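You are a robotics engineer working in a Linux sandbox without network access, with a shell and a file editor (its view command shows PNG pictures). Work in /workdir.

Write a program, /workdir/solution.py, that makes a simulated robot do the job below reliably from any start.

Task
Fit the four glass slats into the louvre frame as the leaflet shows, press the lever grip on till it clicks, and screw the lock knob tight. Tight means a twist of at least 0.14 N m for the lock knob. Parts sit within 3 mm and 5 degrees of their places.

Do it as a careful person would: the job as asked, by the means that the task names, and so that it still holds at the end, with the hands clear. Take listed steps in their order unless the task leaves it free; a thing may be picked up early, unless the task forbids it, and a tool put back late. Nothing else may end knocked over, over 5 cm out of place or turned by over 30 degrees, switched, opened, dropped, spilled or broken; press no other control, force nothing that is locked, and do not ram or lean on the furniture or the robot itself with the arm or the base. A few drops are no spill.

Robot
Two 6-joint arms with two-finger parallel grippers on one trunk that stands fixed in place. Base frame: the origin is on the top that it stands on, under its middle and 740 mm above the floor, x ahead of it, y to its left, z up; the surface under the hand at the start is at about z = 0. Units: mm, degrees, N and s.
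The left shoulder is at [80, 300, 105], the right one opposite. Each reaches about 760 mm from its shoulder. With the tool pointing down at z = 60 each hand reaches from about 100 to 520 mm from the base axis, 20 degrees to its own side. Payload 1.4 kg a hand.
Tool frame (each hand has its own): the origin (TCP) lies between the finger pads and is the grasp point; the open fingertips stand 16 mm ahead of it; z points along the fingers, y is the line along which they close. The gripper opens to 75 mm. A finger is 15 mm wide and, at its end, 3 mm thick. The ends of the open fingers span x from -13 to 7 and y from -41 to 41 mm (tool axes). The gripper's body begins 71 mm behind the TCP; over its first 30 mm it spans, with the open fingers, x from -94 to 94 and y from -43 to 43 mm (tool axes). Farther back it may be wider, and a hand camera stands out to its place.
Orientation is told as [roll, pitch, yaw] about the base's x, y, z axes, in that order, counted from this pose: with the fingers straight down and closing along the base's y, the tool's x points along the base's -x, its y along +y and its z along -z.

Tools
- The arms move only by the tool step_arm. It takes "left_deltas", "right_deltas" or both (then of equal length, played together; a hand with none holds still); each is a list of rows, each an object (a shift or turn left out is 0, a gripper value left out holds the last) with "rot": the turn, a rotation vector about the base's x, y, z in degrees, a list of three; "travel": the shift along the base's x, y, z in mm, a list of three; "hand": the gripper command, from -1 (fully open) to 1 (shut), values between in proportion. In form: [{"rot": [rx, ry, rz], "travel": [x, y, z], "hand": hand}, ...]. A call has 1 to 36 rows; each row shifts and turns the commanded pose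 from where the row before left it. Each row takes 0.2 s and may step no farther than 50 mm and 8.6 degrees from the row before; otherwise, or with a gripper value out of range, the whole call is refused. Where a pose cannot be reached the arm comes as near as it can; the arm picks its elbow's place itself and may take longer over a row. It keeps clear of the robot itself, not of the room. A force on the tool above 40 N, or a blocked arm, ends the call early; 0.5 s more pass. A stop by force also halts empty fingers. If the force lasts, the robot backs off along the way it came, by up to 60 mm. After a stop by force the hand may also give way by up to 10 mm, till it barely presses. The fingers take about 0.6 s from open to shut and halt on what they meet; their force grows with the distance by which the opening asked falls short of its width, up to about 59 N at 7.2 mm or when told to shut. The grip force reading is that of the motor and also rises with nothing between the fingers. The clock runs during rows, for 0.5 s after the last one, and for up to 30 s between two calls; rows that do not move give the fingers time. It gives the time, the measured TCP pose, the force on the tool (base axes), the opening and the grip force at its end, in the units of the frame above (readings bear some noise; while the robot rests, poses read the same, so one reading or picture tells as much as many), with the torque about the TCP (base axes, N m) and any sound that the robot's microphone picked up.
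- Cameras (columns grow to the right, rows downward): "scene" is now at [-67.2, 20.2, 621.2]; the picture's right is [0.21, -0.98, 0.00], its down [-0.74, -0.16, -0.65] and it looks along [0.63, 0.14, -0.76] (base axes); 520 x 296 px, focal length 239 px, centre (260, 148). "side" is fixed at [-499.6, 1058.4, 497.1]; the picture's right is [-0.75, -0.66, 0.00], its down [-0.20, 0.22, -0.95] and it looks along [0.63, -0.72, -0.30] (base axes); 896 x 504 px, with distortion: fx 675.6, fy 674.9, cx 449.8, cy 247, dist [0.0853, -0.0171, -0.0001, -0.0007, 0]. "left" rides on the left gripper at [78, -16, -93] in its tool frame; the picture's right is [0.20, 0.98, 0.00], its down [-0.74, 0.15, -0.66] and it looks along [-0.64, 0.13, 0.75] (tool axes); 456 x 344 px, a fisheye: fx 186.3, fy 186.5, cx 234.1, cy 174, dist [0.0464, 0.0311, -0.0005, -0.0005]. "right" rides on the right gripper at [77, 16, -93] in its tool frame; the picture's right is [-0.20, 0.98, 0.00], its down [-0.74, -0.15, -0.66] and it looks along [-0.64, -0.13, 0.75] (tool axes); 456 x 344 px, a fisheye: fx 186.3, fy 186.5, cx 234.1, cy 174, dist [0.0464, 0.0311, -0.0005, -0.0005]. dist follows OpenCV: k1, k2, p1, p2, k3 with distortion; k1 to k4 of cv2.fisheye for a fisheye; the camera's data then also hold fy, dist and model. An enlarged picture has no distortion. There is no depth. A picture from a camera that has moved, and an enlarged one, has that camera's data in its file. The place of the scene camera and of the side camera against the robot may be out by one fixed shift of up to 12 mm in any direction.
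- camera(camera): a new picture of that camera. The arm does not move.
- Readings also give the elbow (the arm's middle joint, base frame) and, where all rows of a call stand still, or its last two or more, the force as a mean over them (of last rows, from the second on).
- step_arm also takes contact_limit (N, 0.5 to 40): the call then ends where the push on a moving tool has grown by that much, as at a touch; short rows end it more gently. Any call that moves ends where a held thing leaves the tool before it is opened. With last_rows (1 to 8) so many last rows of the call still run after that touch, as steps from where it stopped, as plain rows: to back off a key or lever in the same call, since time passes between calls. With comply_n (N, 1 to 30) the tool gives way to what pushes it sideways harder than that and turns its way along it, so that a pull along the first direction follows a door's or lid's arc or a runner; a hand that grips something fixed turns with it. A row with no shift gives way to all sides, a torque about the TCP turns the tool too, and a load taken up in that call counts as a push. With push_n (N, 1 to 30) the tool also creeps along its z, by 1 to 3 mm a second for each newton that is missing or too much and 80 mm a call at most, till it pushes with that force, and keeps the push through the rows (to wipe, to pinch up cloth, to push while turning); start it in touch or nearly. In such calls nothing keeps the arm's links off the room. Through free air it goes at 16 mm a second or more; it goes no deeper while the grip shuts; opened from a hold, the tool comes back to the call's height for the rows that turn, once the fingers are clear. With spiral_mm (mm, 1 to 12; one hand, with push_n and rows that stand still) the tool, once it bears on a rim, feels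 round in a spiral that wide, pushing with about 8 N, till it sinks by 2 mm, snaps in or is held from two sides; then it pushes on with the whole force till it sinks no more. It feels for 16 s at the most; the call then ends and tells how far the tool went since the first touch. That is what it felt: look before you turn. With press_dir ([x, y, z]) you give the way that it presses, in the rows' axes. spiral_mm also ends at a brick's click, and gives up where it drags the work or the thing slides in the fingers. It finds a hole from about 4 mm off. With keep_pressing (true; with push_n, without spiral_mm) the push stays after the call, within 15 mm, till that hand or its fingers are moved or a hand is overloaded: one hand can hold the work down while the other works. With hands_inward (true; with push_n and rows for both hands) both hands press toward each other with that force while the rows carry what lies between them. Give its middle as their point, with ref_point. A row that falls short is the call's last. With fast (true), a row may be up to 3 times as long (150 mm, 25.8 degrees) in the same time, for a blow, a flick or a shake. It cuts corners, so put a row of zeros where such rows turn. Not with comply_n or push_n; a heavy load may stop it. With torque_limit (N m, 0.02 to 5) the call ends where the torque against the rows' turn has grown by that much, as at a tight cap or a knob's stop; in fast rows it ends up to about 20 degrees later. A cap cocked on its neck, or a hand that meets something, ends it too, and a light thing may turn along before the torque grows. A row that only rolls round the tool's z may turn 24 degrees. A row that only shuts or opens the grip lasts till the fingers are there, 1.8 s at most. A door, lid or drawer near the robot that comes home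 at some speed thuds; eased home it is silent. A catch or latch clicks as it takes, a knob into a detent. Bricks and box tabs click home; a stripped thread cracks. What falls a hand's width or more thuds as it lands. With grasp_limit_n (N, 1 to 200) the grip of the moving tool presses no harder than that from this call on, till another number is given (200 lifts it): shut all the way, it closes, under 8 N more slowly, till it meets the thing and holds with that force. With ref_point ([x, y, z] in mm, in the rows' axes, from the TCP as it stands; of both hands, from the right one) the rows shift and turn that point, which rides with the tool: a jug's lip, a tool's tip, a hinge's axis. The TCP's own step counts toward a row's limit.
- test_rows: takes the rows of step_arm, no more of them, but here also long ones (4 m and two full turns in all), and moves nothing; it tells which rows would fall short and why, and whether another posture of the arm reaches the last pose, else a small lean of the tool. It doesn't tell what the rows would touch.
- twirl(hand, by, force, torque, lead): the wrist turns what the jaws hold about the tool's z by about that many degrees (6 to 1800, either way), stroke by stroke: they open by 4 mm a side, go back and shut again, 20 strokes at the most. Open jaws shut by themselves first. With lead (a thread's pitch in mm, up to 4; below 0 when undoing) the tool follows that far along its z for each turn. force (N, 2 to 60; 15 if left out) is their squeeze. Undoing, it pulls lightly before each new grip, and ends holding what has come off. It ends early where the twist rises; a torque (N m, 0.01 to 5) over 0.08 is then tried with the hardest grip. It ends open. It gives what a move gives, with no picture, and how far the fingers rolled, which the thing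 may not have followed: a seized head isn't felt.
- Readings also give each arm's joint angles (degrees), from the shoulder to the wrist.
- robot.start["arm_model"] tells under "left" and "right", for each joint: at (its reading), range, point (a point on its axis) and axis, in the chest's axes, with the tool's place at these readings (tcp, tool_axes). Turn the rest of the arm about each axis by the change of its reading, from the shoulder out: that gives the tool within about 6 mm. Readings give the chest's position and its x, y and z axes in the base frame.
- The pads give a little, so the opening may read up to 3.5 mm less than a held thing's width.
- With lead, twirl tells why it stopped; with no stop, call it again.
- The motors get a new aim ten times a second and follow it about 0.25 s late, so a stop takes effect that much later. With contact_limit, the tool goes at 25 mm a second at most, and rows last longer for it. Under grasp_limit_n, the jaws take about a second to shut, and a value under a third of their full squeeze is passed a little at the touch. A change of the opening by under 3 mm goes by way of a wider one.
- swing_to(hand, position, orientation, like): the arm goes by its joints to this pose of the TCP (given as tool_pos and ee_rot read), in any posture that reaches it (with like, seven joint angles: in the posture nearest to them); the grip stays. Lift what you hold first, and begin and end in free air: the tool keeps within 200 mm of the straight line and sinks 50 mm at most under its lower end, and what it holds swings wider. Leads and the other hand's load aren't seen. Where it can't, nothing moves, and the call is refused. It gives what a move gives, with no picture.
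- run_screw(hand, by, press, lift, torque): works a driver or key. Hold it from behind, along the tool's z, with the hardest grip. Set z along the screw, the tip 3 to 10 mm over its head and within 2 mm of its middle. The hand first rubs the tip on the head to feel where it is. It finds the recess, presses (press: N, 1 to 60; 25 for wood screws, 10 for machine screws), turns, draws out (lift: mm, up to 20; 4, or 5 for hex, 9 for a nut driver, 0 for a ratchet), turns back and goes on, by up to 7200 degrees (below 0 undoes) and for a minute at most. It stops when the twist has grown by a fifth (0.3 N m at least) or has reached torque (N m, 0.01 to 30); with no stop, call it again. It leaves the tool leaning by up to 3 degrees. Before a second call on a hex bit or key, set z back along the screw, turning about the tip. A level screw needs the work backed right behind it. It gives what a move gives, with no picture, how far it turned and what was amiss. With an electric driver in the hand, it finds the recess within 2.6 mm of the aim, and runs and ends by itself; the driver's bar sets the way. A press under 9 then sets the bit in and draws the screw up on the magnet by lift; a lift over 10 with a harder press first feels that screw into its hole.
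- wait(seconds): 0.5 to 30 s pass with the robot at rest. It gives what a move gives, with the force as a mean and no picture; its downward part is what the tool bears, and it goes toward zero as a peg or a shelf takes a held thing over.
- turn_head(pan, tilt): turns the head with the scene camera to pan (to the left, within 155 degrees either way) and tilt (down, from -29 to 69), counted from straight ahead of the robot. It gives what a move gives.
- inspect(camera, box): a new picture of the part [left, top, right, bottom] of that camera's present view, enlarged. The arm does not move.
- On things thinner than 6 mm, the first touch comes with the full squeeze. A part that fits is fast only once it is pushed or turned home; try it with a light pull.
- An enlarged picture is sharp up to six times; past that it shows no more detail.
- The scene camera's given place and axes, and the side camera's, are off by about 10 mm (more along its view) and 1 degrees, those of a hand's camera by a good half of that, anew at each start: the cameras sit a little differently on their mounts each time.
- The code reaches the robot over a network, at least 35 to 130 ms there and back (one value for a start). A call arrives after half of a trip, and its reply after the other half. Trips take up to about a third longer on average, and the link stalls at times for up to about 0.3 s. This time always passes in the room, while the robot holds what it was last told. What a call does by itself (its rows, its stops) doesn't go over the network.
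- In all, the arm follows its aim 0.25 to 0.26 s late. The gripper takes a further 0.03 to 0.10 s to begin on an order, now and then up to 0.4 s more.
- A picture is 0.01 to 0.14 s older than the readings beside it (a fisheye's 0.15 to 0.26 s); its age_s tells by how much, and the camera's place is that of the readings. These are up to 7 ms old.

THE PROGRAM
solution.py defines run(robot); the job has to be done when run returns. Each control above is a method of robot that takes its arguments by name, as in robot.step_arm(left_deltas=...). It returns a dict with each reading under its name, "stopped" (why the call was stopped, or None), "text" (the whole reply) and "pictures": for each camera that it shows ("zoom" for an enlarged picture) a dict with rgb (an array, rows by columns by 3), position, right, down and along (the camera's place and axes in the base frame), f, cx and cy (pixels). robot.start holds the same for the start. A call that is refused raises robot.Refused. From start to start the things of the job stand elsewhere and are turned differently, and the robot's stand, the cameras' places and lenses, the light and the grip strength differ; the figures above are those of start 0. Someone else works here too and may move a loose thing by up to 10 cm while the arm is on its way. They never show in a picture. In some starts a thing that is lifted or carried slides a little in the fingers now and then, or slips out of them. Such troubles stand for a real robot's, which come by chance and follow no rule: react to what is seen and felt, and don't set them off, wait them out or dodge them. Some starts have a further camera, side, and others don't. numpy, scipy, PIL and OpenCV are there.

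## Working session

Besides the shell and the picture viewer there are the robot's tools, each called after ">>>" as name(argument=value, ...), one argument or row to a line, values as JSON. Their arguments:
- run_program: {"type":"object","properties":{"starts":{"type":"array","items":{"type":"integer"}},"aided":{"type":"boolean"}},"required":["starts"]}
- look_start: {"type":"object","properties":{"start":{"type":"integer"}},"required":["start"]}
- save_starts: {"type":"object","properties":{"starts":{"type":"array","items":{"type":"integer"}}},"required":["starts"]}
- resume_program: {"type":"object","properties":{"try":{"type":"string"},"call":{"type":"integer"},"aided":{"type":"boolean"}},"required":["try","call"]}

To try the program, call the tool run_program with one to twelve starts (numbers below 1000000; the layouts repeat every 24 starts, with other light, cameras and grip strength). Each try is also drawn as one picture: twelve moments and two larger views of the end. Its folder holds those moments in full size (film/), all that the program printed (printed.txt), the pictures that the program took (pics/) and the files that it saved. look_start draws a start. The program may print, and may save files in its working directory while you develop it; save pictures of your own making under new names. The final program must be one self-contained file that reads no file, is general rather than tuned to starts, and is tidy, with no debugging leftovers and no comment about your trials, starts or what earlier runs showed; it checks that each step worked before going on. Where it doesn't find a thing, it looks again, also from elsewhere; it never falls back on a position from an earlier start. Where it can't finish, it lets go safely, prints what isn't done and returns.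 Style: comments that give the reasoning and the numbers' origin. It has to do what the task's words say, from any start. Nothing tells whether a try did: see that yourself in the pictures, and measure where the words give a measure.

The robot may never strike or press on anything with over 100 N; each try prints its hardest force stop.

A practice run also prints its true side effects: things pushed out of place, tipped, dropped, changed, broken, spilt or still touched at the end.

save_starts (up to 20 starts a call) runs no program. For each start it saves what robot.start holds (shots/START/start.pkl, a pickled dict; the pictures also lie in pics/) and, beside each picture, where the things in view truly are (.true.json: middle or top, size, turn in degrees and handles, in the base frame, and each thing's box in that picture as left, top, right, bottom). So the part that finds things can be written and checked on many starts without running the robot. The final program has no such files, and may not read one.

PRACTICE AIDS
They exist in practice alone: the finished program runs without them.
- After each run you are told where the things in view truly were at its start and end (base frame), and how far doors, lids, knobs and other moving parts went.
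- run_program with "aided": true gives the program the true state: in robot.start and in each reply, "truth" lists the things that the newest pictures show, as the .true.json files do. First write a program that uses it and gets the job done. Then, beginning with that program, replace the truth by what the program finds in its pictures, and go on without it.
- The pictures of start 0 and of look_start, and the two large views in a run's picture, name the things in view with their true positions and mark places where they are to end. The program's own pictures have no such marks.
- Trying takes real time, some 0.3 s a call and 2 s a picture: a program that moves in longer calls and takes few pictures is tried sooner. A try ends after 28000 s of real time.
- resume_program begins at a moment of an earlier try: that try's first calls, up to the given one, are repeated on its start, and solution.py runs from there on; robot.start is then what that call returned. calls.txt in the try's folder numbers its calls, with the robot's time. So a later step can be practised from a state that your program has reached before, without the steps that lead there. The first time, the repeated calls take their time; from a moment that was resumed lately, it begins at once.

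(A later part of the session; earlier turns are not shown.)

```bash
cd /workdir; cat src/30_vision.py src/40_chain.py
```

```text
# ---------------------------------------------------------------- fitting outlines to pictures

def tint(rgb):
    """Red against green, green against purple, and (at a low weight) brightness.

    They are logarithms, so that their step across an edge is the same in any light.
    """
    r, g, b = np.moveaxis(np.log(np.asarray(rgb, np.float32) + 10), -1, 0)
    return np.stack([r - g, r + b - 2 * g, 0.4 * g], -1)


# Typical colours in the pictures. What isn't listed mirrors its surroundings or is unknown.
TINTS = {name: tint(rgb) for name, rgb in {
    "red": (110, 48, 32), "board": (195, 155, 92), "table": (165, 110, 66),
    "glass": (100, 160, 115), "black": (52, 51, 50), "finger": (62, 55, 48)}.items()}
NEUTRAL = tint((170, 145, 110))


class View:
    """One picture with its lens. `at` is the camera's pose in the axes that a fit works in."""

    def __init__(self, picture):
        self.rgb = np.asarray(picture["rgb"], np.float32)
        self.size = np.array(self.rgb.shape[1::-1])
        self.f = np.array([picture["f"], picture.get("fy", picture["f"])])
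        self.centre = np.array([picture["cx"], picture["cy"]]) - 0.5  # as an array index
        self.fisheye = np.r_[1, picture["dist"]] if picture.get("model") == "fisheye" else None
        axes = np.c_[picture["right"], picture["down"], picture["along"]]
        self.told = pose(Rotation.from_matrix(axes).as_matrix(), picture["position"])
        self.at = np.eye(4)

    def shrink(self, width):
        """Make a square picture coarser, which also takes out its grain."""
        scale = width / self.size[0]
        self.rgb = cv2.resize(self.rgb, (width, width), interpolation=cv2.INTER_AREA)
        self.size, self.f, self.centre = np.array([width, width]), self.f * scale, (self.centre + 0.5) * scale - 0.5
        return self

    def bend(self, theta):
        return theta * np.polyval(self.fisheye[::-1], theta * theta)

    def project(self, points):
        """Pixels of points that are given in the camera's axes."""
        if self.fisheye is None:
            return points[..., :2] / np.maximum(points[..., 2:], 1e-3) * self.f + self.centre
        theta = np.arctan2(norm(points[..., :2], axis=-1), points[..., 2])
        return unit(points[..., :2]) * self.bend(theta)[..., None] * self.f + self.centre

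    def rays(self, pixels):
        flat = (pixels - self.centre) / self.f
        radius = norm(flat, axis=-1, keepdims=True)
        if self.fisheye is None:
            theta = np.arctan(radius)
        else:
            table = np.linspace(0, 1.6, 400)
            theta = np.interp(radius, self.bend(table), table)
        return np.concatenate([unit(flat) * np.sin(theta), np.cos(theta)], -1)

    def shows(self, pixels, border=2):
        inside = ((pixels >= border) & (pixels <= self.size - 1 - border)).all(-1)
        if self.fisheye is not None:  # its round picture ends 65 degrees off the axis
            rim = self.bend(np.radians(64.5)) * self.f[0]
            inside &= norm(pixels - self.centre, axis=-1) < rim - border
        return inside

    def pixels(self, points):
        return self.project(apply(inv(self.at), points))

    def profiles(self, pixels, normals, offsets):
        """Colours along each normal, as a mean of three neighbouring lines."""
        grid = pixels[:, None] + offsets[:, None] * normals[:, None]
        beside = (normals[:, ::-1] * [1, -1])[:, None]
        lines = [cv2.remap(self.rgb, (grid + k * beside).astype(np.float32), None, cv2.INTER_CUBIC,
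                           borderMode=cv2.BORDER_REPLICATE) for k in (-1, 0, 1)]
        return np.clip(np.mean(lines, 0), 0, 255), self.shows(grid)


class Outline:
    """Points on the visible outline of a body at pose T, with the colour step to expect at each."""

    def __init__(self, view, body, T, others, spacing):
        self.view = view
        to_camera = inv(view.at) @ T
        eye = inv(to_camera)[:3, 3]
        points, along, owner = [], [], []
        for index, solid in enumerate(body):
            for a, b in solid.silhouette(eye):
                sweep = np.radians(angle(a - eye, b - eye))
                count = int(sweep * view.f[0] / spacing + 0.7)
                part = (np.arange(count) + 0.5) / max(count, 1)  # even steps in the picture
                near, far = np.sin(part * sweep) * norm(a - eye), np.sin((1 - part) * sweep) * norm(b - eye)
                points += list(a + (near / (near + far))[:, None] * (b - a))
                along += [unit(b - a)] * count
                owner += [index] * count
        points, along = np.reshape(points, (-1, 3)), np.reshape(along, (-1, 3))
        pixels = view.project(apply(to_camera, points))
        keep = view.shows(pixels, 3)
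        points, along, pixels, owner = points[keep], along[keep], pixels[keep], np.array(owner, int)[keep]
        normals = unit(view.project(apply(to_camera, points + 0.1 * along)) - pixels)[:, ::-1] * [1, -1]

        # What lies just to either side tells whether a point is hidden, and what it stands against.
        solids = body + moved(others, inv(T))
        names = np.array([solid.material for solid in solids] + ["room"])
        ahead, behind = (first_hit(solids, eye, view.rays(pixels + k * normals) @ to_camera[:3, :3])[0]
                         for k in (0.7, -0.7))
        normals[ahead == owner] *= -1
        inner, outer = names[owner], names[np.where(ahead == owner, behind, ahead)]
        keep = ((ahead == owner) != (behind == owner)) & (inner != outer)
        keep &= (outer != "vague") | ((inner != "board") & (inner != "metal"))
        keep &= first_hit(solids, eye, unit(points - eye))[1] > norm(points - eye, axis=1) - 1
        keep &= ~((inner == "black") & (outer == "finger"))
        self.points, self.pixels, self.normals = points[keep], pixels[keep], normals[keep]
        self.steps = np.reshape([self.colour_step(a, b) for a, b in zip(inner[keep], outer[keep])], (-1, 3))

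        # How many pixels each point goes along its normal for each step of nudge().
        self.slopes = np.stack([((view.project(apply(nudge(to_camera, step), self.points)) - self.pixels)
                                 * self.normals).sum(1) / 0.01 for step in 0.01 * np.eye(6)], 1)

    @staticmethod
    def colour_step(inner, outer):
        """The direction of the step in tint from outer to inner; zero where any step will do."""
        if inner in ("brass", "brass face", "hole"):
            return np.zeros(3)
        if inner in ("metal", "finger") and outer in ("board", "table", "room"):
            return np.zeros(3)
        return unit(TINTS.get(inner, NEUTRAL) - TINTS.get(outer, NEUTRAL))

    def likeness(self, inner, outer):
        """0 to 1: how much a pair of colours looks like the edge that is expected."""
        step = tint(inner) - tint(outer)
        size = np.where(self.steps.any(1)[:, None], (step * self.steps[:, None]).sum(-1), 0.6 * norm(step, axis=-1))
        return np.tanh(np.maximum(size - 0.03, 0) / 0.25)  # 0.03 is the pictures' grain

    def likeness_along(self, reach):
        colours, shown = self.view.profiles(self.pixels, self.normals, np.arange(-reach - 1.0, reach + 2))
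        return np.where(shown[:, 1:-1], self.likeness(colours[:, :-2], colours[:, 2:]), 0.1)

    def nearest_edges(self, reach):
        """Each point's offset to the sharpest fitting edge close by, and its likeness."""
        offsets = np.arange(-reach - 2, reach + 2.1, 0.5)
        colours, _ = self.view.profiles(self.pixels, self.normals, offsets)
        slope = norm(colours[:, 4:-2] - colours[:, 2:-4], axis=-1)
        before, here, after = slope[:, :-2], slope[:, 1:-1], slope[:, 2:]
        likeness = self.likeness(colours[:, 1:-7], colours[:, 7:-1]) * ((here >= before) & (here > after))
        places = offsets[4:-4] + 0.25 * (before - after) / np.minimum(before - 2 * here + after, -1e-3)
        best = (likeness * np.sqrt(here) * np.exp(-0.5 * (offsets[4:-4] / reach) ** 2)).argmax(1)
        rows = np.arange(len(best))
        return np.clip(places[rows, best], -reach - 1, reach + 1), likeness[rows, best]


class Fit:
    """The pose T of a body at which its outline lies on the edges in the views.

    guess and its covariance prior (see spread) are what is known beforehand; others are solids that may
    hide it or lie behind it. support is the share of the outline that found its edge,
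    and doubt the covariance that remains.
    """

    def __init__(self, views, body, guess, prior, others=(), spacing=4, start=None):
        self.views, self.body, self.guess, self.known = views, body, guess, np.linalg.inv(prior)
        self.others, self.spacing = list(others), spacing
        self.T = guess if start is None else start
        self.support, self.count, self.doubt = 0.0, 0, prior
        for scale in (1.0, 0.3):
            self.search(prior * scale ** 2)
        for reach in (3, 2, 2):
            self.polish(reach)

    def outlines(self, spacing):
        found = [Outline(view, self.body, self.T, self.others, spacing) for view in self.views]
        return [outline for outline in found if len(outline.points) > 3]

    def search(self, cover):
        """Try many poses at once, in ever narrower clouds round the best ones."""
        outlines = self.outlines(1.5 * self.spacing)
        if not outlines:
            return
        slopes = np.vstack([o.slopes for o in outlines]).astype(np.float32)
        reach = int(np.clip(3.5 * np.percentile(((slopes @ cover) * slopes).sum(1), 80) ** 0.5, 4, 90))
        likeness = np.vstack([o.likeness_along(reach) for o in outlines])
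        starts = np.arange(len(slopes)) * likeness.shape[1]
        so_far = step_between(self.guess, self.T)
        random = np.random.default_rng(0)
        middle = np.zeros(6)
        for _ in range(12):
            blur = 0.3 * np.sqrt(np.median(((slopes @ cover) * slopes).sum(1))) + 0.5
            soft = gaussian_filter1d(likeness, blur, axis=1, mode="nearest") * max(blur, 1.0)
            steps = random.multivariate_normal(middle, cover, 700, check_valid="ignore")
            places = np.clip(steps.astype(np.float32) @ slopes.T + (reach + 0.5), 0, 2 * reach).astype(int)
            surprise = (((steps + so_far) @ self.known) * (steps + so_far)).sum(1)
            score = soft.ravel()[places + starts].mean(1) - 0.002 * surprise
            best = steps[score.argsort()[-40:]]
            cover = 0.25 * cover + 0.75 * (best - middle).T @ (best - middle) / len(best)
            middle = best.mean(0)
        self.T = nudge(self.T, middle)

    def polish(self, reach):
        """Least squares on the nearest edges, with little weight on those that disagree."""
        outlines = self.outlines(self.spacing)
        if not outlines:
            return
        slopes = np.vstack([o.slopes for o in outlines])
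        offsets, likeness = np.hstack([o.nearest_edges(reach) for o in outlines])
        so_far, step = step_between(self.guess, self.T), np.zeros(6)
        for _ in range(8):
            # Neighbouring points err alike, so each counts as if it were a whole pixel out.
            weight = likeness / (1 + ((offsets - slopes @ step) / (0.3 * reach)) ** 2)
            knowledge = (slopes.T * weight) @ slopes + self.known
            step = np.linalg.solve(knowledge, (slopes.T * weight) @ offsets - self.known @ so_far)
        self.T = nudge(self.T, step)
        agree = (abs(offsets - slopes @ step) < 1.2) & (likeness > 0.15)
        self.support, self.count = agree.mean(), agree.sum()
        self.doubt = np.linalg.inv(knowledge)


def locate(view, body, prior, others, carried=()):
    """The camera's pose against a body that stands still, and the fit that gave it.

    view.at is the guess. carried are solids that move with the camera.
    """
    guess = camera = view.at
    carried, view.at = moved(carried, inv(guess)), np.eye(4)
    for _ in range(3):  # a long step changes what hides what, so the fit is then repeated
        fit = Fit([view], moved(body, inv(camera)), inv(guess) @ camera, prior,
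                  moved(others, inv(camera)) + carried, start=np.eye(4))
        camera = camera @ inv(fit.T)
        if norm(fit.T[:3, 3]) < 2.5 and norm(rotvec(fit.T[:3, :3])) < 0.7:
            break
    view.at = camera
    return camera, fit


def frame_guesses(view):
    """Likely poses of the frame in base axes, from the pattern of colours of frame, board and slats."""
    samples = [((x, y, 65), "red") for x in (-113, 113) for y in range(-180, 181, 45)]
    samples += [((x, y, 65), "red") for x in (-60, 0, 60) for y in (-188, 188)]
    samples += [((x, y, 85), "glass") for x in range(-75, 76, 25) for y in RACK]
    samples += [((x, 265, 12), "board") for x in range(-120, 161, 40)]
    samples += [((0, y, 12), "board") for y in (-90, -30, 30, 90)]
    samples += [((x, y, 0), "table") for x in (-120, 0, 120) for y in (350, -490)]
    samples += [((x, y, 0), "table") for x in (-200, 220) for y in (-360, -270, -90, 90, 270)]
    points, expected = np.array([p for p, _ in samples], float), np.array([TINTS[name] for _, name in samples])
    seen = cv2.GaussianBlur(tint(view.rgb), (0, 0), view.f[0] / 150)
    places = np.mgrid[120:700:15, -500:501:15, 0:1].reshape(3, -1).T
    found = []
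    for yaw in range(0, 360, 10):
        pixels = view.pixels(places[:, None] + points @ rot(Z * yaw).T)
        columns, rows = np.clip(pixels.round().astype(int), 0, view.size - 1).T
        off = seen[rows.T, columns.T] - expected
        off -= np.clip(off.mean(1, keepdims=True), -0.15, 0.15)  # the camera's colour cast
        misfit = np.where(view.shows(pixels), np.minimum(norm(off, axis=-1), 0.6), 0.5).mean(1)
        found.append((misfit.min(), pose(rot(Z * yaw), places[misfit.argmin()])))
    return [T for _, T in sorted(found, key=lambda entry: entry[0])[:4]]


# ---------------------------------------------------------------- arms

class Chain:
    """Kinematics of one arm in base axes, for many postures at once."""

    USED = [0, 1, 3, 4, 5, 6]  # the third of the seven readings belongs to no joint

    def __init__(self, model, chest):
        self.at, span, self.points, axes = (np.array(model[key], float)[self.USED]
                                            for key in ("at", "range", "point", "axis"))
        self.points, self.axes = self.points + chest, unit(axes)
        self.low, self.high = span.T
        self.home = pose(Rotation.from_matrix(np.transpose(model["tool_axes"])).as_matrix(),
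                         np.add(model["tcp"], chest))
        self.crosses = np.cross(np.eye(3), self.axes[:, None])
        # The elbow's range ends, for planning, where the arm is straight.
        self.low[2] = self.at[2] - angle(*np.diff(self.points[1:4], axis=0))

    def forward(self, q):
        """Tool poses, and their change (mm and degrees, base axes) for a degree of each joint."""
        turns = np.radians(q - self.at)[..., None, None]
        T = np.tile(np.eye(4), np.shape(q)[:-1] + (1, 1))
        link, points, axes = T.copy(), [], []
        for k, (point, axis, cross) in enumerate(zip(self.points, self.axes, self.crosses)):
            points.append(T[..., :3, :3] @ point + T[..., :3, 3])
            axes.append(T[..., :3, :3] @ axis)
            R = np.eye(3) + np.sin(turns[..., k, :, :]) * cross + (1 - np.cos(turns[..., k, :, :])) * (cross @ cross)
            link[..., :3, :3], link[..., :3, 3] = R, point - R @ point
            T = T @ link
        T = T @ self.home
        points, axes = np.stack(points, -2), np.stack(axes, -2)
        travel = np.radians(np.cross(axes, T[..., None, :3, 3] - points))
        return T, np.concatenate([travel, axes], -1).swapaxes(-1, -2)

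    def inverse(self, goals):
        """Elbow-up joint angles for a list of tool poses; NaN where there are none."""
        goals = np.reshape(goals, (-1, 4, 4))
        wrist = goals[:, :3] @ inv(self.home) @ np.r_[self.points[5], 1] - self.points[0]
        heading = np.degrees(np.arctan2(wrist[:, 1], wrist[:, 0]))
        twist = (np.degrees(np.arctan2(-goals[:, 0, 1], goals[:, 1, 1])) - heading + 180) % 360 - 180
        q = np.tile([0.0, 20, 90, 50, 90, 0], (len(goals), 1))
        q[:, 0], q[:, 5] = heading * self.axes[0, 2], -twist * (self.axes[5] @ self.home[:3, 2])
        scale = np.array([1, 1, 1, 3, 3, 3])  # a degree counts as 3 mm
        open_ = np.arange(len(goals))
        for _ in range(25):
            T, slopes = self.forward(q[open_])
            miss = scale * np.c_[goals[open_, :3, 3] - T[:, :3, 3],
                                 rotvec(goals[open_, :3, :3] @ T[:, :3, :3].swapaxes(1, 2))]
            far = norm(miss, axis=1) > 0.01
            open_, miss, slopes = open_[far], miss[far], scale[:, None] * slopes[far]
            if not far.any():
                break
            step = np.linalg.solve(slopes.swapaxes(1, 2) @ slopes + 1e-3 * np.eye(6),
                                   slopes.swapaxes(1, 2) @ miss[..., None])[..., 0]
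            q[open_] += step * np.minimum(1, 25 / abs(step).max(1, keepdims=True))
            q[:, 2] = np.maximum(q[:, 2], self.low[2] + 2)
        q[open_] = np.nan
        return q

    def margin(self, q, kept=0):
        """Degrees left to the nearest end of a joint's range."""
        return np.nan_to_num(np.minimum(q - self.low, self.high - q) - kept, nan=-99).min(-1)
```

```bash
cd /workdir; cat src/50_arm.py src/60_bench.py
```

```text
# A joint sticks until its command is 0.5 to 1 degree away. A command that trembles by these
# amounts, row by row, just breaks the friction: the tool then shakes by about 1 mm, but follows
# to 0.5 mm. Shoulder and elbow go opposite ways so that their shaking partly cancels.
TREMBLE = np.array([0.95, 1.9, -1.7, 1.45, 1.35, 1.35])
SHOULDER_TREMBLE = 1.4  # more by this times the sine of its angle, since its friction grows with the load
PACE = np.array([2.2, 2.2, 2.5, 3.5, 3.5, 4.5])  # degrees a row in free air: about 80 mm/s at the tool
STIFFNESS = np.radians([80, 80, 80, 10, 10, 10])  # N m a degree, from the torque read against a joint's lag
REACH_MARGIN = np.array([6, 6, 16, 5, 12, 6])  # degrees kept from the joints' ends in planning


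def ease(count):
    return (1 - np.cos(np.pi * np.arange(1, count + 1) / count)) / 2


class Arm:
    """One arm with its camera. It takes and tells true poses in frame axes.

    How its readings err is learnt from every picture of the frame, with a Kalman filter. The
    errors are: a nudge of the frame's place, an offset of each joint and a nudge of the tool.
    """

    def __init__(self, robot, side):
        self.robot, self.side = robot, side
        self.chain = Chain(robot.start["arm_model"][side], robot.start["chest position"])
        self.base = np.eye(4)  # the base in frame axes, once the frame is found
        self.errors = np.zeros(18)
        self.doubt = np.diag(np.r_[10, 10, 2, 0.1, 0.1, 1.5, [1.5] * 6, [1.0] * 3, [0.4] * 3] ** 2)
        self.calibrated = False
        self.heard = ""  # the sounds since this was last cleared
        self.read(robot.start)
        self.lens = View(robot.start["pictures"][side])
        self.mount = inv(self.told) @ self.lens.told  # the camera in tool axes
        self.aim = self.told  # the commanded pose, on which the next row builds
        self.wanted = self.q  # the joint angles that are meant by it
        self.lead = np.zeros(6)  # what is added to them against the sag that isn't foreseen
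        self.hold()

    def hold(self, body=(), held=np.eye(4), weight=0.0):
        """Note what the fingers have: its solids, its pose in tool axes and its weight."""
        self.body, self.held, self.weight = body, held, weight

    # -- where it is

    def read(self, reply):
        self.told = pose(Rotation.from_euler("xyz", reply[self.side + "_ee_rot"], degrees=True).as_matrix() @ DOWN,
                         reply[self.side + "_tool_pos"])
        self.q = np.array(reply[self.side + "_joint angles"])[Chain.USED]
        # Joint angles are told to 0.1 degree, the tool's place to 0.1 mm: together they are finer.
        T, slopes = self.chain.forward(self.q)
        miss = np.r_[self.told[:3, 3] - T[:3, 3], rotvec(self.told[:3, :3] @ T[:3, :3].T)]
        self.q = self.q + np.linalg.solve(slopes.T @ slopes + 4 * np.eye(6), slopes.T @ miss)
        self.width, self.force, self.moment = (reply[self.side + key] for key in ("_width", "_ft_force", "_moment"))
        self.heard += str(reply.get("heard") or "")
        self.reply = reply

    def tool_at(self, q, errors=None):
        errors = self.errors if errors is None else errors
        reached = nudge(np.eye(4), errors[:6]) @ self.base @ self.chain.forward(q + errors[6:12])[0]
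        return nudge(reached, errors[12:])

    def joints_for(self, poses):
        base, tool = nudge(np.eye(4), self.errors[:6]) @ self.base, nudge(np.eye(4), self.errors[12:])
        return self.chain.inverse(inv(base) @ np.array(poses) @ inv(tool)) - self.errors[6:12]

    def leeway(self, q):
        """Degrees left of the joints' planning range; 3 mm of room to the arm's own shoulder count as one.

        By test_rows, the robot keeps the hand's middle 118 mm and its camera 65 mm from the shoulder's middle.
        """
        middles = self.chain.forward(q)[0][..., :3, :] @ np.c_[[-40, 0, -56, 1], [83, 1.3 * self.mount[1, 3], -110, 1]]
        out = norm(middles[..., :2, :] - self.chain.points[0, :2, None], axis=-2)
        room = np.hypot(out - 20, middles[..., 2, :] - self.chain.points[1, 2]) - [118, 65]
        return np.fmin(self.chain.margin(q, REACH_MARGIN), (room.min(-1) - 10) / 3)

    def spare(self, poses):
        return self.leeway(self.joints_for(poses))

    def facing(self, point):
        """The first joint's angle at which the arm points there."""
        x, y, _ = apply(inv(self.base), point) - self.chain.points[0]
        return np.clip(np.degrees(np.arctan2(y, x)), -110, 110) * self.chain.axes[0, 2]

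    @property
    def tool(self):
        return self.tool_at(self.q)

    @property
    def goal(self):
        return self.tool_at(self.wanted)

    def hand(self):
        """The solids of the hand that its own camera may see."""
        return moved(fingers(self.width) + knuckles(self.width) + [PALM], self.tool)

    def hull(self, width):
        """Points on the hand and its camera, in tool axes."""
        y = np.sign(self.mount[1, 3]) * 16
        camera = block("finger", (66, 100), (y - 16, y + 16), (-120, -82))
        bracket = block("finger", (8, 66), (y - 16, y + 16), (-110, -78))
        return wireframe(fingers(width) + knuckles(width) + [PALM, WRIST, camera, bracket], 16)

    # -- seeing

    def picture(self, box=None):
        if box is None:
            view = View(self.robot.camera(camera=self.side)["pictures"][self.side])
        else:
            view = View(self.robot.inspect(camera=self.side, box=[int(v) for v in box])["pictures"]["zoom"])
        view.at = self.tool @ self.mount
        return view

    def close_up(self, point, radius):
        """An enlarged picture of a ball of that radius, at 0.4 mm a pixel: as fine as the shapes are known."""
        seen = apply(inv(self.tool @ self.mount), point)
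        half = round(np.clip(self.lens.f[0] * radius / norm(seen), 16, 120))
        middle = np.clip(self.lens.project(seen).round(), half + 1, self.lens.size - half - 1)
        return self.picture([*(middle - half), *(middle + half)]).shrink(int(2 * radius / 0.4))

    def find_mount(self):
        """Measure where the camera sits, from the fingers' outline at two openings."""
        shots = []
        for width in (75, 8):
            self.open(width)
            shots.append((self.picture([134, 90, 334, 270]), self.width))
        for depth in (0, 9, -9):  # the mount errs most along the view
            mount, doubt, support = nudge(self.mount, np.r_[0, 0, depth, 0, 0, 0]), spread((4, 4, 7), 0.35), []
            for view, width in shots:
                view.at = mount
                mount, fit = locate(view, fingers(width), doubt, knuckles(width) + [PALM])
                doubt = fit.doubt + spread(0.15, 0.02)
                support.append(fit.support)
            log("mount", self.side, step_between(self.mount, mount), support)  # DBG
            if min(support) > 0.6:
                self.mount = mount
                return
        raise Trouble(f"the {self.side} camera does not show its fingers clearly")

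    def look(self, landmarks, others):
        """Take a picture and learn from the landmarks in it where the tool is. None if they aren't recognised."""
        view = self.picture()

        def camera(errors):
            return self.tool_at(self.q, errors) @ self.mount

        # Between looks the gears' play (0.1 degree) is taken up anew, and the frame may shift.
        self.doubt = self.doubt + np.diag(np.r_[0.3, 0.3, 0.1, 0, 0, 0.05, [0.12] * 6, [0] * 6] ** 2)
        slopes = np.stack([step_between(view.at, camera(self.errors + step)) / 0.01
                           for step in 0.01 * np.eye(18)], 1)
        prior, expected = slopes @ self.doubt @ slopes.T, view.at
        for wider in (1, 3):
            view.at = expected
            seen, fit = locate(view, landmarks, prior * wider ** 2, others, self.hand())
            log("look", self.side, step_between(expected, seen), fit.support, fit.count, np.sqrt(np.diag(fit.doubt)))  # DBG
            if fit.support > 0.64 and fit.count > 40:
                break
        else:
            return None
        gain = self.doubt @ slopes.T @ np.linalg.inv(prior)
        for _ in range(3):
            self.errors = self.errors + gain @ step_between(camera(self.errors), seen)
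        self.doubt = wider ** 2 * (self.doubt - gain @ prior @ gain.T) + gain @ fit.doubt @ gain.T
        view.at = camera(self.errors)
        return view

    # -- moving

    def send(self, rows, **options):
        try:
            self.read(self.robot.step_arm(**{self.side + "_deltas": rows}, **options))
            if self.reply["stopped"]:
                trouble = Trouble(f"the {self.side} arm {self.reply['stopped']}")
            elif "short by" in self.reply["text"]:
                trouble = Shortfall(f"the {self.side} arm fell short of its aim")
            else:
                return
        except self.robot.Refused as refusal:
            trouble = Trouble(f"the {self.side} arm refused: {refusal}")
        self.take_over()
        raise trouble

    def take_over(self):
        """After a stop the command is not known exactly; a swing to where the tool stands sets it anew."""
        self.aim, self.wanted = self.told, self.q
        position, orientation, like = (list(self.reply[self.side + key])
                                       for key in ("_tool_pos", "_ee_rot", "_joint angles"))
        with contextlib.suppress(self.robot.Refused):
            self.read(self.robot.swing_to(hand=self.side, position=position, orientation=orientation, like=like))

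    def sag(self, path):
        """By how much the joints give way to the load, and to about 0.7 N at the wrist that the motors overlook."""
        T, slopes = self.chain.forward(path)
        lever = T[:, :3, :3] @ (0.7 * np.array([-44, 0, -170]) + self.weight * self.held[:3, 3])
        torques = np.einsum("nk,nkj->nj", np.cross(lever, -Z), slopes[:, 3:])
        return (torques - (0.7 + self.weight) * np.degrees(slopes[:, 2])) / 1000 / STIFFNESS

    def play(self, path, tremble=False):
        """Go through joint angles, one to a row."""
        commands = path + self.lead - self.sag(path)
        size = TREMBLE + np.outer(np.sin(np.radians(commands[:, 1])), np.eye(6)[1] * SHOULDER_TREMBLE)
        shake = tremble * size * (-1) ** np.arange(len(path))[::-1, None]
        # The last row stands still, so that the next picture, which is 0.25 s old, shows the arm at rest.
        commands = np.vstack([commands + shake] + [commands[-1]] * (1 + tremble))
        aims = self.chain.forward(np.clip(commands, self.chain.low + 0.5, self.chain.high - 0.5))[0]
        rows = []
        for aim in aims:
            travel, spin = aim[:3, 3] - self.aim[:3, 3], rotvec(aim[:3, :3] @ self.aim[:3, :3].T)
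            parts = int(max(norm(travel) / 49, norm(spin) / 8.5)) + 1
            rows += [{"travel": (travel / parts).tolist(), "rot": (spin / parts).tolist()}] * parts
            self.aim = aim
        self.wanted = path[-1]
        for start in range(0, len(rows), 36):
            self.send(rows[start:start + 36])

    def line_to(self, goal, pace, gently=True):
        start = self.goal
        travel, spin = goal[:3, 3] - start[:3, 3], rotvec(goal[:3, :3] @ start[:3, :3].T)
        count = int(max(norm(travel), 4 * norm(spin)) / pace) + 1
        parts = ease(count) if gently else np.arange(1, count + 1) / count
        path = self.joints_for([pose(rot(spin * t) @ start[:3, :3], start[:3, 3] + travel * t) for t in parts])
        if self.chain.margin(path[-1]) < 0 or np.isnan(path).any():
            raise Trouble(f"the {self.side} arm does not reach {goal[:3, 3].round()}")
        return path

    def move(self, goal, pace=12):
        """In a straight line, at so many mm a row; it ends up to 8 mm short."""
        self.play(self.line_to(goal, pace))

    def creep(self, goal, pace=2.5, dwell=6):
        """Slowly and exactly. Gives by how much the tool stays off the goal."""
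        path = self.line_to(goal, pace, gently=False)
        with contextlib.suppress(Shortfall):
            self.play(np.vstack([path] + [path[-1]] * dwell), tremble=True)
        log("creep", goal[:3, 3], self.tool[:3, 3] - goal[:3, 3], self.q - self.wanted, self.force)  # DBG
        return self.tool[:3, 3] - goal[:3, 3]

    def settle(self, goal, within=0.8):
        """Creep to a goal in free air, and learn the sag there. Height counts less, as it matters less."""
        for gain in (0.55, 0.4, 0.3, 0.25):
            miss = norm(self.creep(goal, pace=4, dwell=9) * [1, 1, 0.3])
            if miss < within and norm(step_between(goal, self.tool)[3:]) < 0.6 * within:
                return
            if norm(self.force + Z * self.weight) > 8:  # in free air it reads 5 N at most
                return
            # Each try also errs at random by 1 mm of reach. With the elbow nearly straight
            # that is several degrees, which must not be taken for sag.
            calm = min((self.q[2] - self.chain.low[2]) / 70, 1) ** 2
            self.lead = np.clip(self.lead + gain * (self.wanted - self.q) * [1, calm, calm, calm, 1, 1], -2, 2)
        if miss > 7:
            raise Trouble(f"the {self.side} hand stays {miss:.0f} mm off its goal")

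    def bear(self, force=(0, 0, 0), torque=(0, 0, 0)):
        """Bear on what the tool touches, by commanding each soft joint just far enough past where it stands."""
        load = np.r_[np.degrees(force) / 1000, torque] @ self.chain.forward(self.q)[1]
        with contextlib.suppress(Shortfall):
            self.play(np.linspace(self.wanted, self.q + load / STIFFNESS, 5)[[1, 2, 3, 4, 4, 4, 4]], tremble=True)
        log("bear", force, torque, self.tool[:3, 3], self.q[5], self.force, self.moment)  # DBG

    def route(self, end, points, obstacles):
        """A path through joint space that keeps the points (tool axes) clear; None if there is none.

        Shoulder or elbow may be raised after the start and before the end.
        """
        lifts = [np.zeros(6)] + [-size * np.eye(6)[joint] for size in (5, 10, 16, 24, 36) for joint in (1, 2)]
        ends = np.array([self.wanted, end])
        needed = clearance(points, self.tool_at(ends), obstacles) - 2
        for first, second in sorted(itertools.product(lifts, lifts), key=lambda pair: -np.sum(pair)):
            corners = np.array([ends[0], ends[0] + first, end + second, end])
            if self.chain.margin(corners).min() < min(3, self.chain.margin(ends).min()):
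                continue
            path = np.vstack([a + np.outer(ease(int((abs(b - a) / PACE).max()) + 1), b - a)
                              for a, b in zip(corners, corners[1:])])
            poses = self.tool_at(path)
            # Near its ends the path may be as close as they are; it has to gain 1 mm in 4 from there.
            away = norm(poses[:, None, :3, 3] - self.tool_at(ends)[:, :3, 3], axis=-1)
            if (clearance(points, poses, obstacles) > np.minimum((needed + away / 4).min(1), 22)).all():
                return path

    def travel(self, goal, obstacles):
        """Go round the obstacles to a pose or to joint angles."""
        end = self.joints_for(goal)[0] if np.ndim(goal) == 2 else goal
        points = np.vstack([self.hull(self.width)] + [wireframe([solid]) for solid in moved(self.body, self.held)])
        for _ in range(6):  # out of a channel or off a post the only way is up
            if clearance(points, self.goal, obstacles) < 1:
                self.rise(20)
        path = self.route(end, points, obstacles) if self.chain.margin(end) > 0 else None
        if path is None:
            raise Trouble(f"the {self.side} arm has no clear way")
        self.lead = self.lead / 2  # it was learnt in another posture
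        self.play(path)

    def rise(self, mm):
        """Straight up, as far as the arm gets."""
        heights = [height for height in np.linspace(0, mm, 9) if self.spare(raised(self.goal, height)) > -3]
        self.creep(raised(self.goal, max(heights, default=0)), pace=5, dwell=0)

    def open(self, width):
        self.hold()
        self.send([{"hand": 1 - width / 37.5}, {}])

    def shut(self, force=200):
        self.send([{"hand": 1.0}, {}], grasp_limit_n=force)


# ---------------------------------------------------------------- the bench

class Bench:
    """Both arms, and what is known to stand where."""

    def __init__(self, robot):
        self.robot = robot
        self.arms = [Arm(robot, side) for side in ("left", "right")]
        self.racked = {y: shift([0, y, BOARD_TOP + SLAT_HALF[2]]) for y in RACK}
        self.fitted = {}  # slot or part: its solids in the frame
        self.loose = {}  # part: the pose at which it was last seen
        self.source = None  # the pose from which the thing in the hand was taken
        self.busy = None  # the arm that is out of its parking place

    def things(self, but=None):
        """Everything but the frame itself and one part or slat (named by the y of its groove or slot)."""
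        solids = [SLAT[0].moved(T) for y, T in self.racked.items() if y != but]
        solids += [solid for name, body in self.fitted.items() if name != but for solid in body]
        solids += [solid for part, T in self.loose.items() if part != but for solid in moved(part.body, T)]
        return FITTINGS + [TABLE] + solids

    def obstacles(self, but=None):
        shoulders = [lathe("vague", [(55, 0), (55, 160)], apply(arm.base, arm.chain.points[0]), 8) for arm in self.arms]
        return FRAME + [GROUND, LEAFLET] + shoulders + self.things(but)

    def scenery(self, arm, but=None):
        return FRAME + self.things(but) + arm.hand()

    @staticmethod
    def parking(arm):
        """Turned to its own side, 200 mm over the table, with the elbow out of the other arm's way."""
        return np.array([-58.0, 4, 80, 84, 90, 0])

    def begin(self):
        for arm in self.arms:
            # A hand may start low among the parts. Straight up it gets only with some lean.
            wrist = apply(arm.goal, [-44, 0, 0]) - arm.chain.points[0]
            outward = turn(20 * unit(np.cross(wrist, Z)), arm.goal[:3, 3])
            arm.move(shift(Z * max(195 - arm.goal[2, 3], 0)) @ outward @ arm.goal)
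            arm.travel(self.parking(arm), [GROUND.moved(shift(Z * 140))])
        base = self.find_frame()
        for arm in self.arms:
            arm.base = base

    def find_frame(self):
        """The base in frame axes, to about 20 mm, from the head camera."""
        body = FRAME + [SLAT[0].moved(T) for T in self.racked.values()]
        for pan, tilt in ((12, 52), (-15, 52), (40, 52), (0, 40), (-40, 52)):
            self.robot.turn_head(pan=pan, tilt=tilt)
            view = View(self.robot.camera(camera="scene")["pictures"]["scene"])
            view.at = view.told
            for guess in frame_guesses(view):
                for prior in (spread(14, (1, 1, 4)), spread(5, 1)):
                    fit = Fit([view], body, guess, prior, moved(FITTINGS + [TABLE], guess), 3)
                    guess = fit.T
                log("frame", guess[:3, 3], fit.support)  # DBG
                if fit.support > 0.7 and fit.count > 100:
                    return inv(pose(rot(Z * rotvec(guess[:3, :3])[2]), guess[:3, 3] * [1, 1, 0]))
        raise Trouble("the louvre frame is not in sight")

    def park(self):
        if self.busy:
            self.busy.travel(self.parking(self.busy), self.obstacles())
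            self.busy = None

    def ready(self, arm):
        if self.busy is not arm:
            self.park()
            self.busy = arm
        if not arm.calibrated:
            self.calibrate(arm)

    def calibrate(self, arm):
        """Measure the camera's mount, then the joints' offsets from several views of the frame."""
        arm.find_mount()
        heading, seen = arm.facing([0, -50, 0]), 0
        for swing, shoulder, bend, tilt, roll in ((0, -10, 75, 90, 0), (-10, 5, 70, 105, 25), (10, -15, 80, 78, -20),
                                                  (-15, 0, 60, 90, 0), (15, 10, 70, 90, 15), (0, -20, 60, 90, -30)):
            arm.travel(np.array([heading + swing, shoulder, 82 - shoulder, bend, tilt, roll]), self.obstacles())
            seen += arm.look(FRAME, self.things()) is not None
            if seen == 3:
                arm.calibrated = True
                return
        raise Trouble(f"the {arm.side} camera does not recognise the frame")

    def look(self, arm):
        """A picture that tells the arm anew where it is. Slats that are in make up for what they hide."""
        slats = [solid for slot in SLOTS for solid in self.fitted.get(slot, [])]
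        others = self.things() + moved(arm.body, arm.tool @ arm.held)
        return (arm.look(FRAME + slats, [solid for solid in others if solid not in slats])
                or arm.look(FRAME, others) or arm.picture())
```

```bash
cd /workdir; cat src/70_slats.py src/80_finding.py
```

```text
# ---------------------------------------------------------------- slats

SLAT_OPENING = 28  # leaves 11 mm to the slat and 13 mm to its neighbours in the rack
LOWER_CORNERS = np.array([[-1, 0, -1], [1, 0, -1]]) * SLAT_HALF
ENTRY = CHANNEL_TOP - CHANNEL_FLOOR  # how far a slat goes down in its channels
BITES = (26, 18)  # the TCP goes this far under the slat's top edge; the deeper hold is the safer


def seat_of(slot):
    return shift([0, slot, CHANNEL_FLOOR + SLAT_HALF[2]])


def over_edge(slat, tool):
    """How far the tool has to rise for its fingertips to clear the slat's top edge by 12 mm."""
    return slat[2, 3] + SLAT_HALF[2] + 16 + 12 - tool[2, 3]


def plan_slat(bench, name, places):
    """The arm and the grasp (the tool in the slat's axes) that serve all these places of a slat.

    The grasp lies just so far off the middle that the camera sees the slat's near end. More lean
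    brings the wrist nearer, and is used to keep the elbow bent: a stretched arm is less exact.
    """
    plans = []
    for arm in bench.arms:
        choices = np.array(list(itertools.product(range(-60, -19, 10), range(15, 66, 5), (0, 180), BITES)))
        grasps = np.array([turn(Z * yaw) @ tool_pose([x, 0, SLAT_HALF[2] - bite], lean)
                           for x, lean, yaw, bite in choices])
        q = np.array([arm.joints_for(place @ grasps) for place in places])
        stretch = np.maximum(60 - (q[..., 2].min(0) - arm.chain.low[2]), 0)
        x, lean, _, bite = choices.T
        cramp = np.maximum(9 - arm.leeway(q[-1]), 0)  # a slat that has slid in the fingers needs more room
        costs = abs(x + 16 + 0.5 * lean) + 0.7 * abs(lean - 25) + 0.04 * stretch ** 2 + 0.5 * cramp ** 2 - 0.4 * bite
        usable = arm.leeway(q).min(0) > 0
        plans += [(cost, arm, grasp) for cost, grasp in zip(costs[usable], grasps[usable])]
    for _, arm, grasp in sorted(plans, key=lambda plan: plan[0]):
        hull, poses = arm.hull(SLAT_OPENING), np.array(places) @ grasp
        if min(*clearance(hull, grasp, SLAT), *clearance(hull, poses, bench.obstacles(name))) > 3.5:
            log("plan", arm.side, grasp[0, 3], angle(grasp[:3, 2], -Z), arm.joints_for(np.array(places) @ grasp)[:, 2], arm.spare(np.array(places) @ grasp), 50 - grasp[2, 3])  # DBG
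            return arm, grasp
    raise Trouble("no arm reaches both the slat and its channels")


def share_of_glass(view, T, others):
    """How much of what would be seen of a slat at T is green."""
    points = apply(T, np.mgrid[-0.9:0.9:13j, 0:1, -0.9:0.9:9j].reshape(3, -1).T * SLAT_HALF)
    eye, pixels = view.at[:3, 3], view.pixels(points)
    free = view.shows(pixels) & (first_hit(others, eye, unit(points - eye))[1] > norm(points - eye, axis=1))
    columns, rows = pixels[free].round().astype(int).T
    return (tint(view.rgb[rows, columns])[:, 0] < 0.1).sum() / max(free.sum(), 5)


def see_slat(view, others, guess, pivot, tries):
    """The pose of a slat near the guess, or None.

    It is taken to shift and turn with the pose pivot. tries: pairs of a nudge of that to start from and a prior.
    """
    body, best, found = moved(SLAT, inv(pivot) @ guess), 0.55, None
    for step, prior in tries:
        fit = Fit([view], body, nudge(pivot, step), prior, others, 3)
        T = fit.T @ inv(pivot) @ guess
        log("slat", step_between(guess, T), fit.support, fit.count, share_of_glass(view, T, others), T[:3, 3], true_of("glass slat", T[:3, 3]))  # DBG
        if fit.support > best and fit.count > 30 and share_of_glass(view, T, others) > 0.6:
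            best, found = fit.support + 0.04, T  # a later, wilder try has to be clearly better
        if best > 0.9:
            break
    return found


def see_standing_slat(bench, arm, place, name):
    """A slat in a groove or in channels. It has 2 mm of play along them, and may lean by 4 degrees."""
    tries = [(np.r_[0, 0, up, lean, 0, 0], spread((2, 0.7, 1.5 + up / 2), (1.5, 0.3 + up / 10, 0.4)))
             for up, lean in ((0, 0), (0, 3), (0, -3), (10, 0), (30, 0))]
    view = bench.look(arm)
    return see_slat(view, bench.scenery(arm, name), place, raised(place, -SLAT_HALF[2]), tries)


def see_held_slat(bench, arm):
    """Look at the frame and at the slat in the fingers, and note how it is held."""
    if arm.width < 1:
        raise Trouble("the slat has left the fingers")
    view = bench.look(arm)
    # The pads keep it in their plane, but within that it may have slid down and swung.
    down = -arm.tool[2, :3] * [1, 0, 1]
    tries = [(np.zeros(6), spread((2, 0.4, 2), (0.7, 1.5, 0.6)))]
    tries += [(np.r_[down * slide, 0, swing, 0], spread((6, 0.5, 6), (1, 5, 1)))
              for slide, swing in ((0, 0), (8, 0), (-6, 0), (18, 0), (6, 12), (6, -12), (6, 28), (6, -28))]
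    slat = see_slat(view, bench.scenery(arm), arm.tool @ arm.held, arm.tool, tries)
    if slat is None:
        raise Trouble("the slat is not seen in the fingers")
    arm.held = inv(arm.tool) @ slat


def grasp_slat(bench, name, places):
    """Take hold of the slat that stands at the first of the places; gives the arm, or None if no slat is there."""
    arm, grasp = plan_slat(bench, name, places)
    while not arm.calibrated:
        bench.ready(arm)
        arm, grasp = plan_slat(bench, name, places)
    bench.ready(arm)
    arm.open(SLAT_OPENING)
    hover = over_edge(np.eye(4), grasp)
    arm.travel(raised(places[0] @ grasp, hover + 6), bench.obstacles())
    arm.settle(raised(places[0] @ grasp, hover), within=3)
    slat = see_standing_slat(bench, arm, places[0], name)
    if slat is None:
        return None
    slat = raised(shift(apply(slat, -Z * SLAT_HALF[2])), SLAT_HALF[2])  # the closing fingers set it upright
    arm.settle(raised(slat @ grasp, hover), within=3)
    arm.settle(slat @ grasp, within=1.5)
    arm.shut()
    log("width", arm.width, arm.reply[arm.side + "_grip_force"])  # DBG
    if not 1 < arm.width < 8:
        raise Trouble("the fingers have not shut on the slat")
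    arm.hold(SLAT, inv(arm.tool) @ slat, SLAT_WEIGHT)
    return arm


def ease_down(arm, force):
    """Bear down, and give way to all other sides, till the tool sinks no more."""
    for _ in range(12):
        before = arm.tool[2, 3]
        arm.bear(force=-Z * force)
        if before - arm.tool[2, 3] < 1.5:
            return


def set_in(bench, arm, place, depth):
    """Carry the slat over channels or a groove of that depth, line it up and lower it to their floor."""
    arm.travel(raised(place, depth + 20) @ inv(arm.held), bench.obstacles())
    # If it meets the rim although it looks lined up, the look errs: then it is tried a little aside.
    for aside in ((0, 0), (0, 0), (2.5, 0), (-2.5, 0), (0, 1.5), (0, -1.5), (0, 3), (0, -3)):
        target = shift([*aside, 0]) @ place
        for height in (12, 7, 7, 7, 7):
            above = raised(target, depth + height)
            arm.settle(above @ inv(arm.held), within=0.9 if height == 7 else 3)
            see_held_slat(bench, arm)
            off = apply(arm.tool @ arm.held, LOWER_CORNERS) - apply(above, LOWER_CORNERS)
            log("off", *off)  # DBG
            if height == 7 and abs(off[:, :2]).max() < 1.2 and np.ptp(off[:, 2]) < 3:
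                break
        for height in [*np.arange(depth - 10, 8, -19), 0]:
            if arm.creep(raised(target, height) @ inv(arm.held), dwell=3)[2] > 6:
                break
        ease_down(arm, 5)
        if (arm.tool @ arm.held)[2, 3] > place[2, 3] + 6:
            see_held_slat(bench, arm)  # it may be down all the same, having slid in the fingers
        if apply(inv(place) @ arm.tool @ arm.held, LOWER_CORNERS)[:, 2].max() + SLAT_HALF[2] < depth / 2:
            return
        arm.creep(raised(target, depth + 12) @ inv(arm.held), pace=4, dwell=0)
    raise Trouble("the slat does not go in")


def release(arm, width, height):
    """Take the strain out of the arm, open and rise."""
    arm.hold()
    with contextlib.suppress(Trouble):
        arm.bear()
    arm.open(width)
    arm.rise(height)


def leave_slat(arm, place):
    release(arm, SLAT_OPENING, over_edge(place, arm.tool) + 6)


def take_slat(bench, slot):
    """Lift the nearest slat out of the rack, with the arm that can take it to that slot."""
    if not bench.racked:
        raise Trouble("no slat is left in the rack")
    groove, seat = max(bench.racked), seat_of(slot)
    bench.source = bench.racked[groove]
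    places = [bench.source, raised(bench.source, 46), raised(seat, ENTRY + 20), seat]
    arm = grasp_slat(bench, groove, places) or grasp_slat(bench, groove, places)
    del bench.racked[groove]
    if arm is None:
        raise Trouble("no slat stands in this groove")
    arm.creep(raised(arm.goal, 40), pace=4, dwell=0)
    see_held_slat(bench, arm)


def fit_slat(bench, slot):
    seat = seat_of(slot)
    if slot not in bench.fitted:
        if not (bench.busy and bench.busy.body):
            take_slat(bench, slot)
        set_in(bench, bench.busy, seat, ENTRY)
        bench.fitted[slot] = moved(SLAT, seat)
        leave_slat(bench.busy, seat)
    for force in (8, 12, 16):
        slat = see_standing_slat(bench, bench.busy, seat, slot)
        if slat is not None and slat[2, 3] - seat[2, 3] < 3:
            return
        arm = grasp_slat(bench, slot, [seat if slat is None else slat, seat])
        if arm is None:
            del bench.fitted[slot]
            raise Trouble("the slat is not seen in its channels")
        ease_down(arm, force)
        leave_slat(arm, arm.tool @ arm.held)
    raise Trouble("the slat sticks in its channels")


# ---------------------------------------------------------------- finding grip and knob

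def floor_under(point):
    on_board = BOARD_X[0] < point[0] < BOARD_X[1] and BOARD_Y[0] < point[1] < BOARD_Y[1]
    return BOARD_TOP if on_board else 0.0


def in_own_axes(T, cover):
    """A covariance of steps along and about the frame axes, as one for nudge()."""
    R = np.kron(np.eye(2), T[:3, :3])
    return R.T @ cover @ R


def stands_out(part, view, scenery, step):
    """At every step-th pixel: how much it looks like the part (about 1) and not like wood (0).

    Also gives how far off the wood is there; NaN where something else is in the way.
    """
    grid = np.mgrid[0:view.size[1]:step, 0:view.size[0]:step][::-1].transpose(1, 2, 0)
    index, distance = first_hit(scenery, view.at[:3, 3], view.rays(grid.reshape(-1, 2)) @ view.at[:3, :3].T)
    material = np.array([solid.material for solid in scenery] + ["room"])[index].reshape(grid.shape[:2])
    colours = np.log(cv2.GaussianBlur(view.rgb, (0, 0), 0.4 * step)[::step, ::step] + 10)
    contrast = np.full_like(colours, np.nan)
    for wood in ("board", "table"):
        there = (material == wood) & view.shows(grid)
        if there.any():
            contrast[there] = colours[there] - np.median(colours[there], 0)
    r, g, b = np.moveaxis(contrast, -1, 0)
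    # The grip is darker and greyer than wood, whose shadows are darker but redder.
    # Brass has far less blue than wood, or else it glares.
    likeness = (b - 2 * r) / 1.2 if part is GRIP else (g - b + np.maximum(g, 0)) / 0.6
    return np.clip(likeness, 0, 1.1), distance.reshape(grid.shape[:2]) + 0 * r


def spots_like(part, view, scenery):
    """Points where the wide picture shows a patch of about the part's colour and size, the likeliest first."""
    likeness, distance = stands_out(part, view, scenery, 2)
    count, labels, _, middles = cv2.connectedComponentsWithStats((likeness > 0.65).astype(np.uint8))
    spots = []
    for label in range(1, count):
        patch = labels == label
        far = np.median(distance[patch])
        size = patch.sum() * (2 * far / view.f[0]) ** 2 / (4 * part.radius * part.half)
        if 0.12 < size < 5:
            ray = view.at[:3, :3] @ view.rays(2 * middles[label])
            point = view.at[:3, 3] + ray * (far + 12 / ray[2])  # its middle is about 12 mm over the wood
            spots.append((likeness[patch].mean() - 0.15 * abs(np.log(size)), point))
    return [point for _, point in sorted(spots, key=lambda spot: -spot[0])[:3]]


def resting_guesses(part, view, scenery, near):
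    """Poses at rest whose shadow picture covers the part's patch in a close-up, the best first."""
    step = 2
    likeness = stands_out(part, view, scenery, step)[0]
    # Wood in the hand's shadow lessens the contrast, so it is scaled to the strongest 2 % of the picture.
    strongest = max(np.percentile(np.nan_to_num(likeness), 98), 0.55)
    likeness = np.nan_to_num(likeness / strongest - 0.54).astype(np.float32)
    eye, guesses = view.at[:3, 3], []
    for tilt, floor in itertools.product(part.tilts, (0.0, BOARD_TOP)):
        for heading in range(0, 360, 10) if tilt % 180 else (0,):
            R = rot(Z * heading) @ rot(Y * tilt)
            drop = floor + part.height(R) - eye[2]
            T = pose(R, eye + (near - eye) * drop / (near - eye)[2])
            outlines = [view.pixels(apply(T, corners)) / step for corners in part.corners]
            corner = np.vstack(outlines).min(0).round() - 1
            size = np.minimum(np.vstack(outlines).max(0) - corner + 3, len(likeness)).astype(int)
            shadow = np.zeros(size[::-1], np.float32)
            for outline in outlines:
                cv2.fillConvexPoly(shadow, cv2.convexHull(((outline - corner) * 16).astype(np.int32)), 1, shift=4)
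            _, cover, _, place = cv2.minMaxLoc(cv2.matchTemplate(likeness, shadow, cv2.TM_CCORR))
            ray = view.at[:3, :3] @ view.rays(view.pixels(T[:3, 3]) + step * (place - corner))
            T = pose(R, eye + ray * drop / ray[2])
            if cover > 0.12 * shadow.sum() and floor_under(T[:3, 3]) == floor:
                guesses.append((cover, (tilt, floor), T))
    guesses.sort(key=lambda guess: -guess[0])
    distinct = []
    for cover, kind, T in guesses:
        if cover > 0.7 * guesses[0][0] and all(k != kind or angle(T[:3, 2], U[:3, 2]) > 120 for k, U in distinct):
            distinct.append((kind, T))
    return [T for _, T in distinct]


def see_resting(part, view, scenery, near):
    """The part's pose from a close-up, or None."""
    fits = []
    for guess in resting_guesses(part, view, scenery, near):
        # Standing it is plumb. Lying it has any heading, and it may lean on the board's edge.
        turns = (0.5, 0.5, 0.1) if abs(guess[2, 2]) > 0.99 else (6, 6, 6) if part is KNOB else (2, 2, 5)
        prior = in_own_axes(guess, spread((1.5, 1.5, 0.4), turns))
        fits.append(Fit([view], part.looks, guess, prior, scenery, 3))
        log("rest", part.name, guess[:3, 3], guess[:3, 2], "->", fits[-1].T[:3, 3], fits[-1].T[:3, 2], fits[-1].support, fits[-1].count)  # DBG
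    fits = [fit for fit in fits if fit.support > 0.62 and fit.count > 25]
    if not fits:
        return None
    T = max(fits, key=lambda fit: fit.count * (3 - 2 / fit.support)).T  # a miss weighs as two matches
    tilt = angle(T[:3, 2], Z)
    if not 10 < tilt < 170:
        return pose(rot(Y * 180 * (tilt > 90)), T[:3, 3])
    return pose(rot(Z * np.degrees(np.arctan2(T[1, 2], T[0, 2]))) @ rot(Y * tilt), T[:3, 3])


def look_for(bench, arm, part, view):
    """Update the part's pose: from a close-up where it was last seen, or else where the wide view suggests."""
    scenery = bench.scenery(arm, part)
    last = [bench.loose.pop(part)[:3, 3]] if part in bench.loose else []
    for point in last + spots_like(part, view, scenery):
        T = see_resting(part, arm.close_up(point, 42), scenery, point)
        if T is not None:
            log("seen", part.name, T[:3, 3], angle(T[:3, 2], Z), true_of(part.name))  # DBG
            bench.loose[part] = T
            return True
    return False


def survey(bench, wanted):
    """Look over the bench till that part is found: first beside the frame, where such parts are laid out."""
    stations = [(-20, 380, -10), (-20, 250, -32), (20, 290, 12), (-120, 450, -25), (0, 100, -15), (-200, 420, -32),
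                (0, -80, -15), (-170, 0, -32), (0, -280, -15), (-170, -280, -32), (0, -450, -15)]
    for x, y, shoulder in stations:
        arm = min(bench.arms, key=lambda arm: norm(apply(arm.base, arm.chain.points[0]) - [x, y, 0]))
        bench.ready(arm)
        arm.open(75)
        # The forearm is kept level, so the fingers stay 170 mm or more over the table.
        arm.travel(np.array([arm.facing([x, y, 0]), shoulder, 82 - shoulder, 80, 90, 0]), bench.obstacles())
        view = bench.look(arm)
        for part in (GRIP, KNOB):
            if part not in bench.fitted and part not in bench.loose:
                look_for(bench, arm, part, view)
        # The other part may be in the hand's way, so it is sought too, but only close by.
        other = KNOB if wanted is GRIP else GRIP
        if wanted in bench.loose and (other in {**bench.loose, **bench.fitted} or (x, y, shoulder) in stations[2:]):
            return
    raise Trouble(f"the {wanted.name} is not in sight")
```

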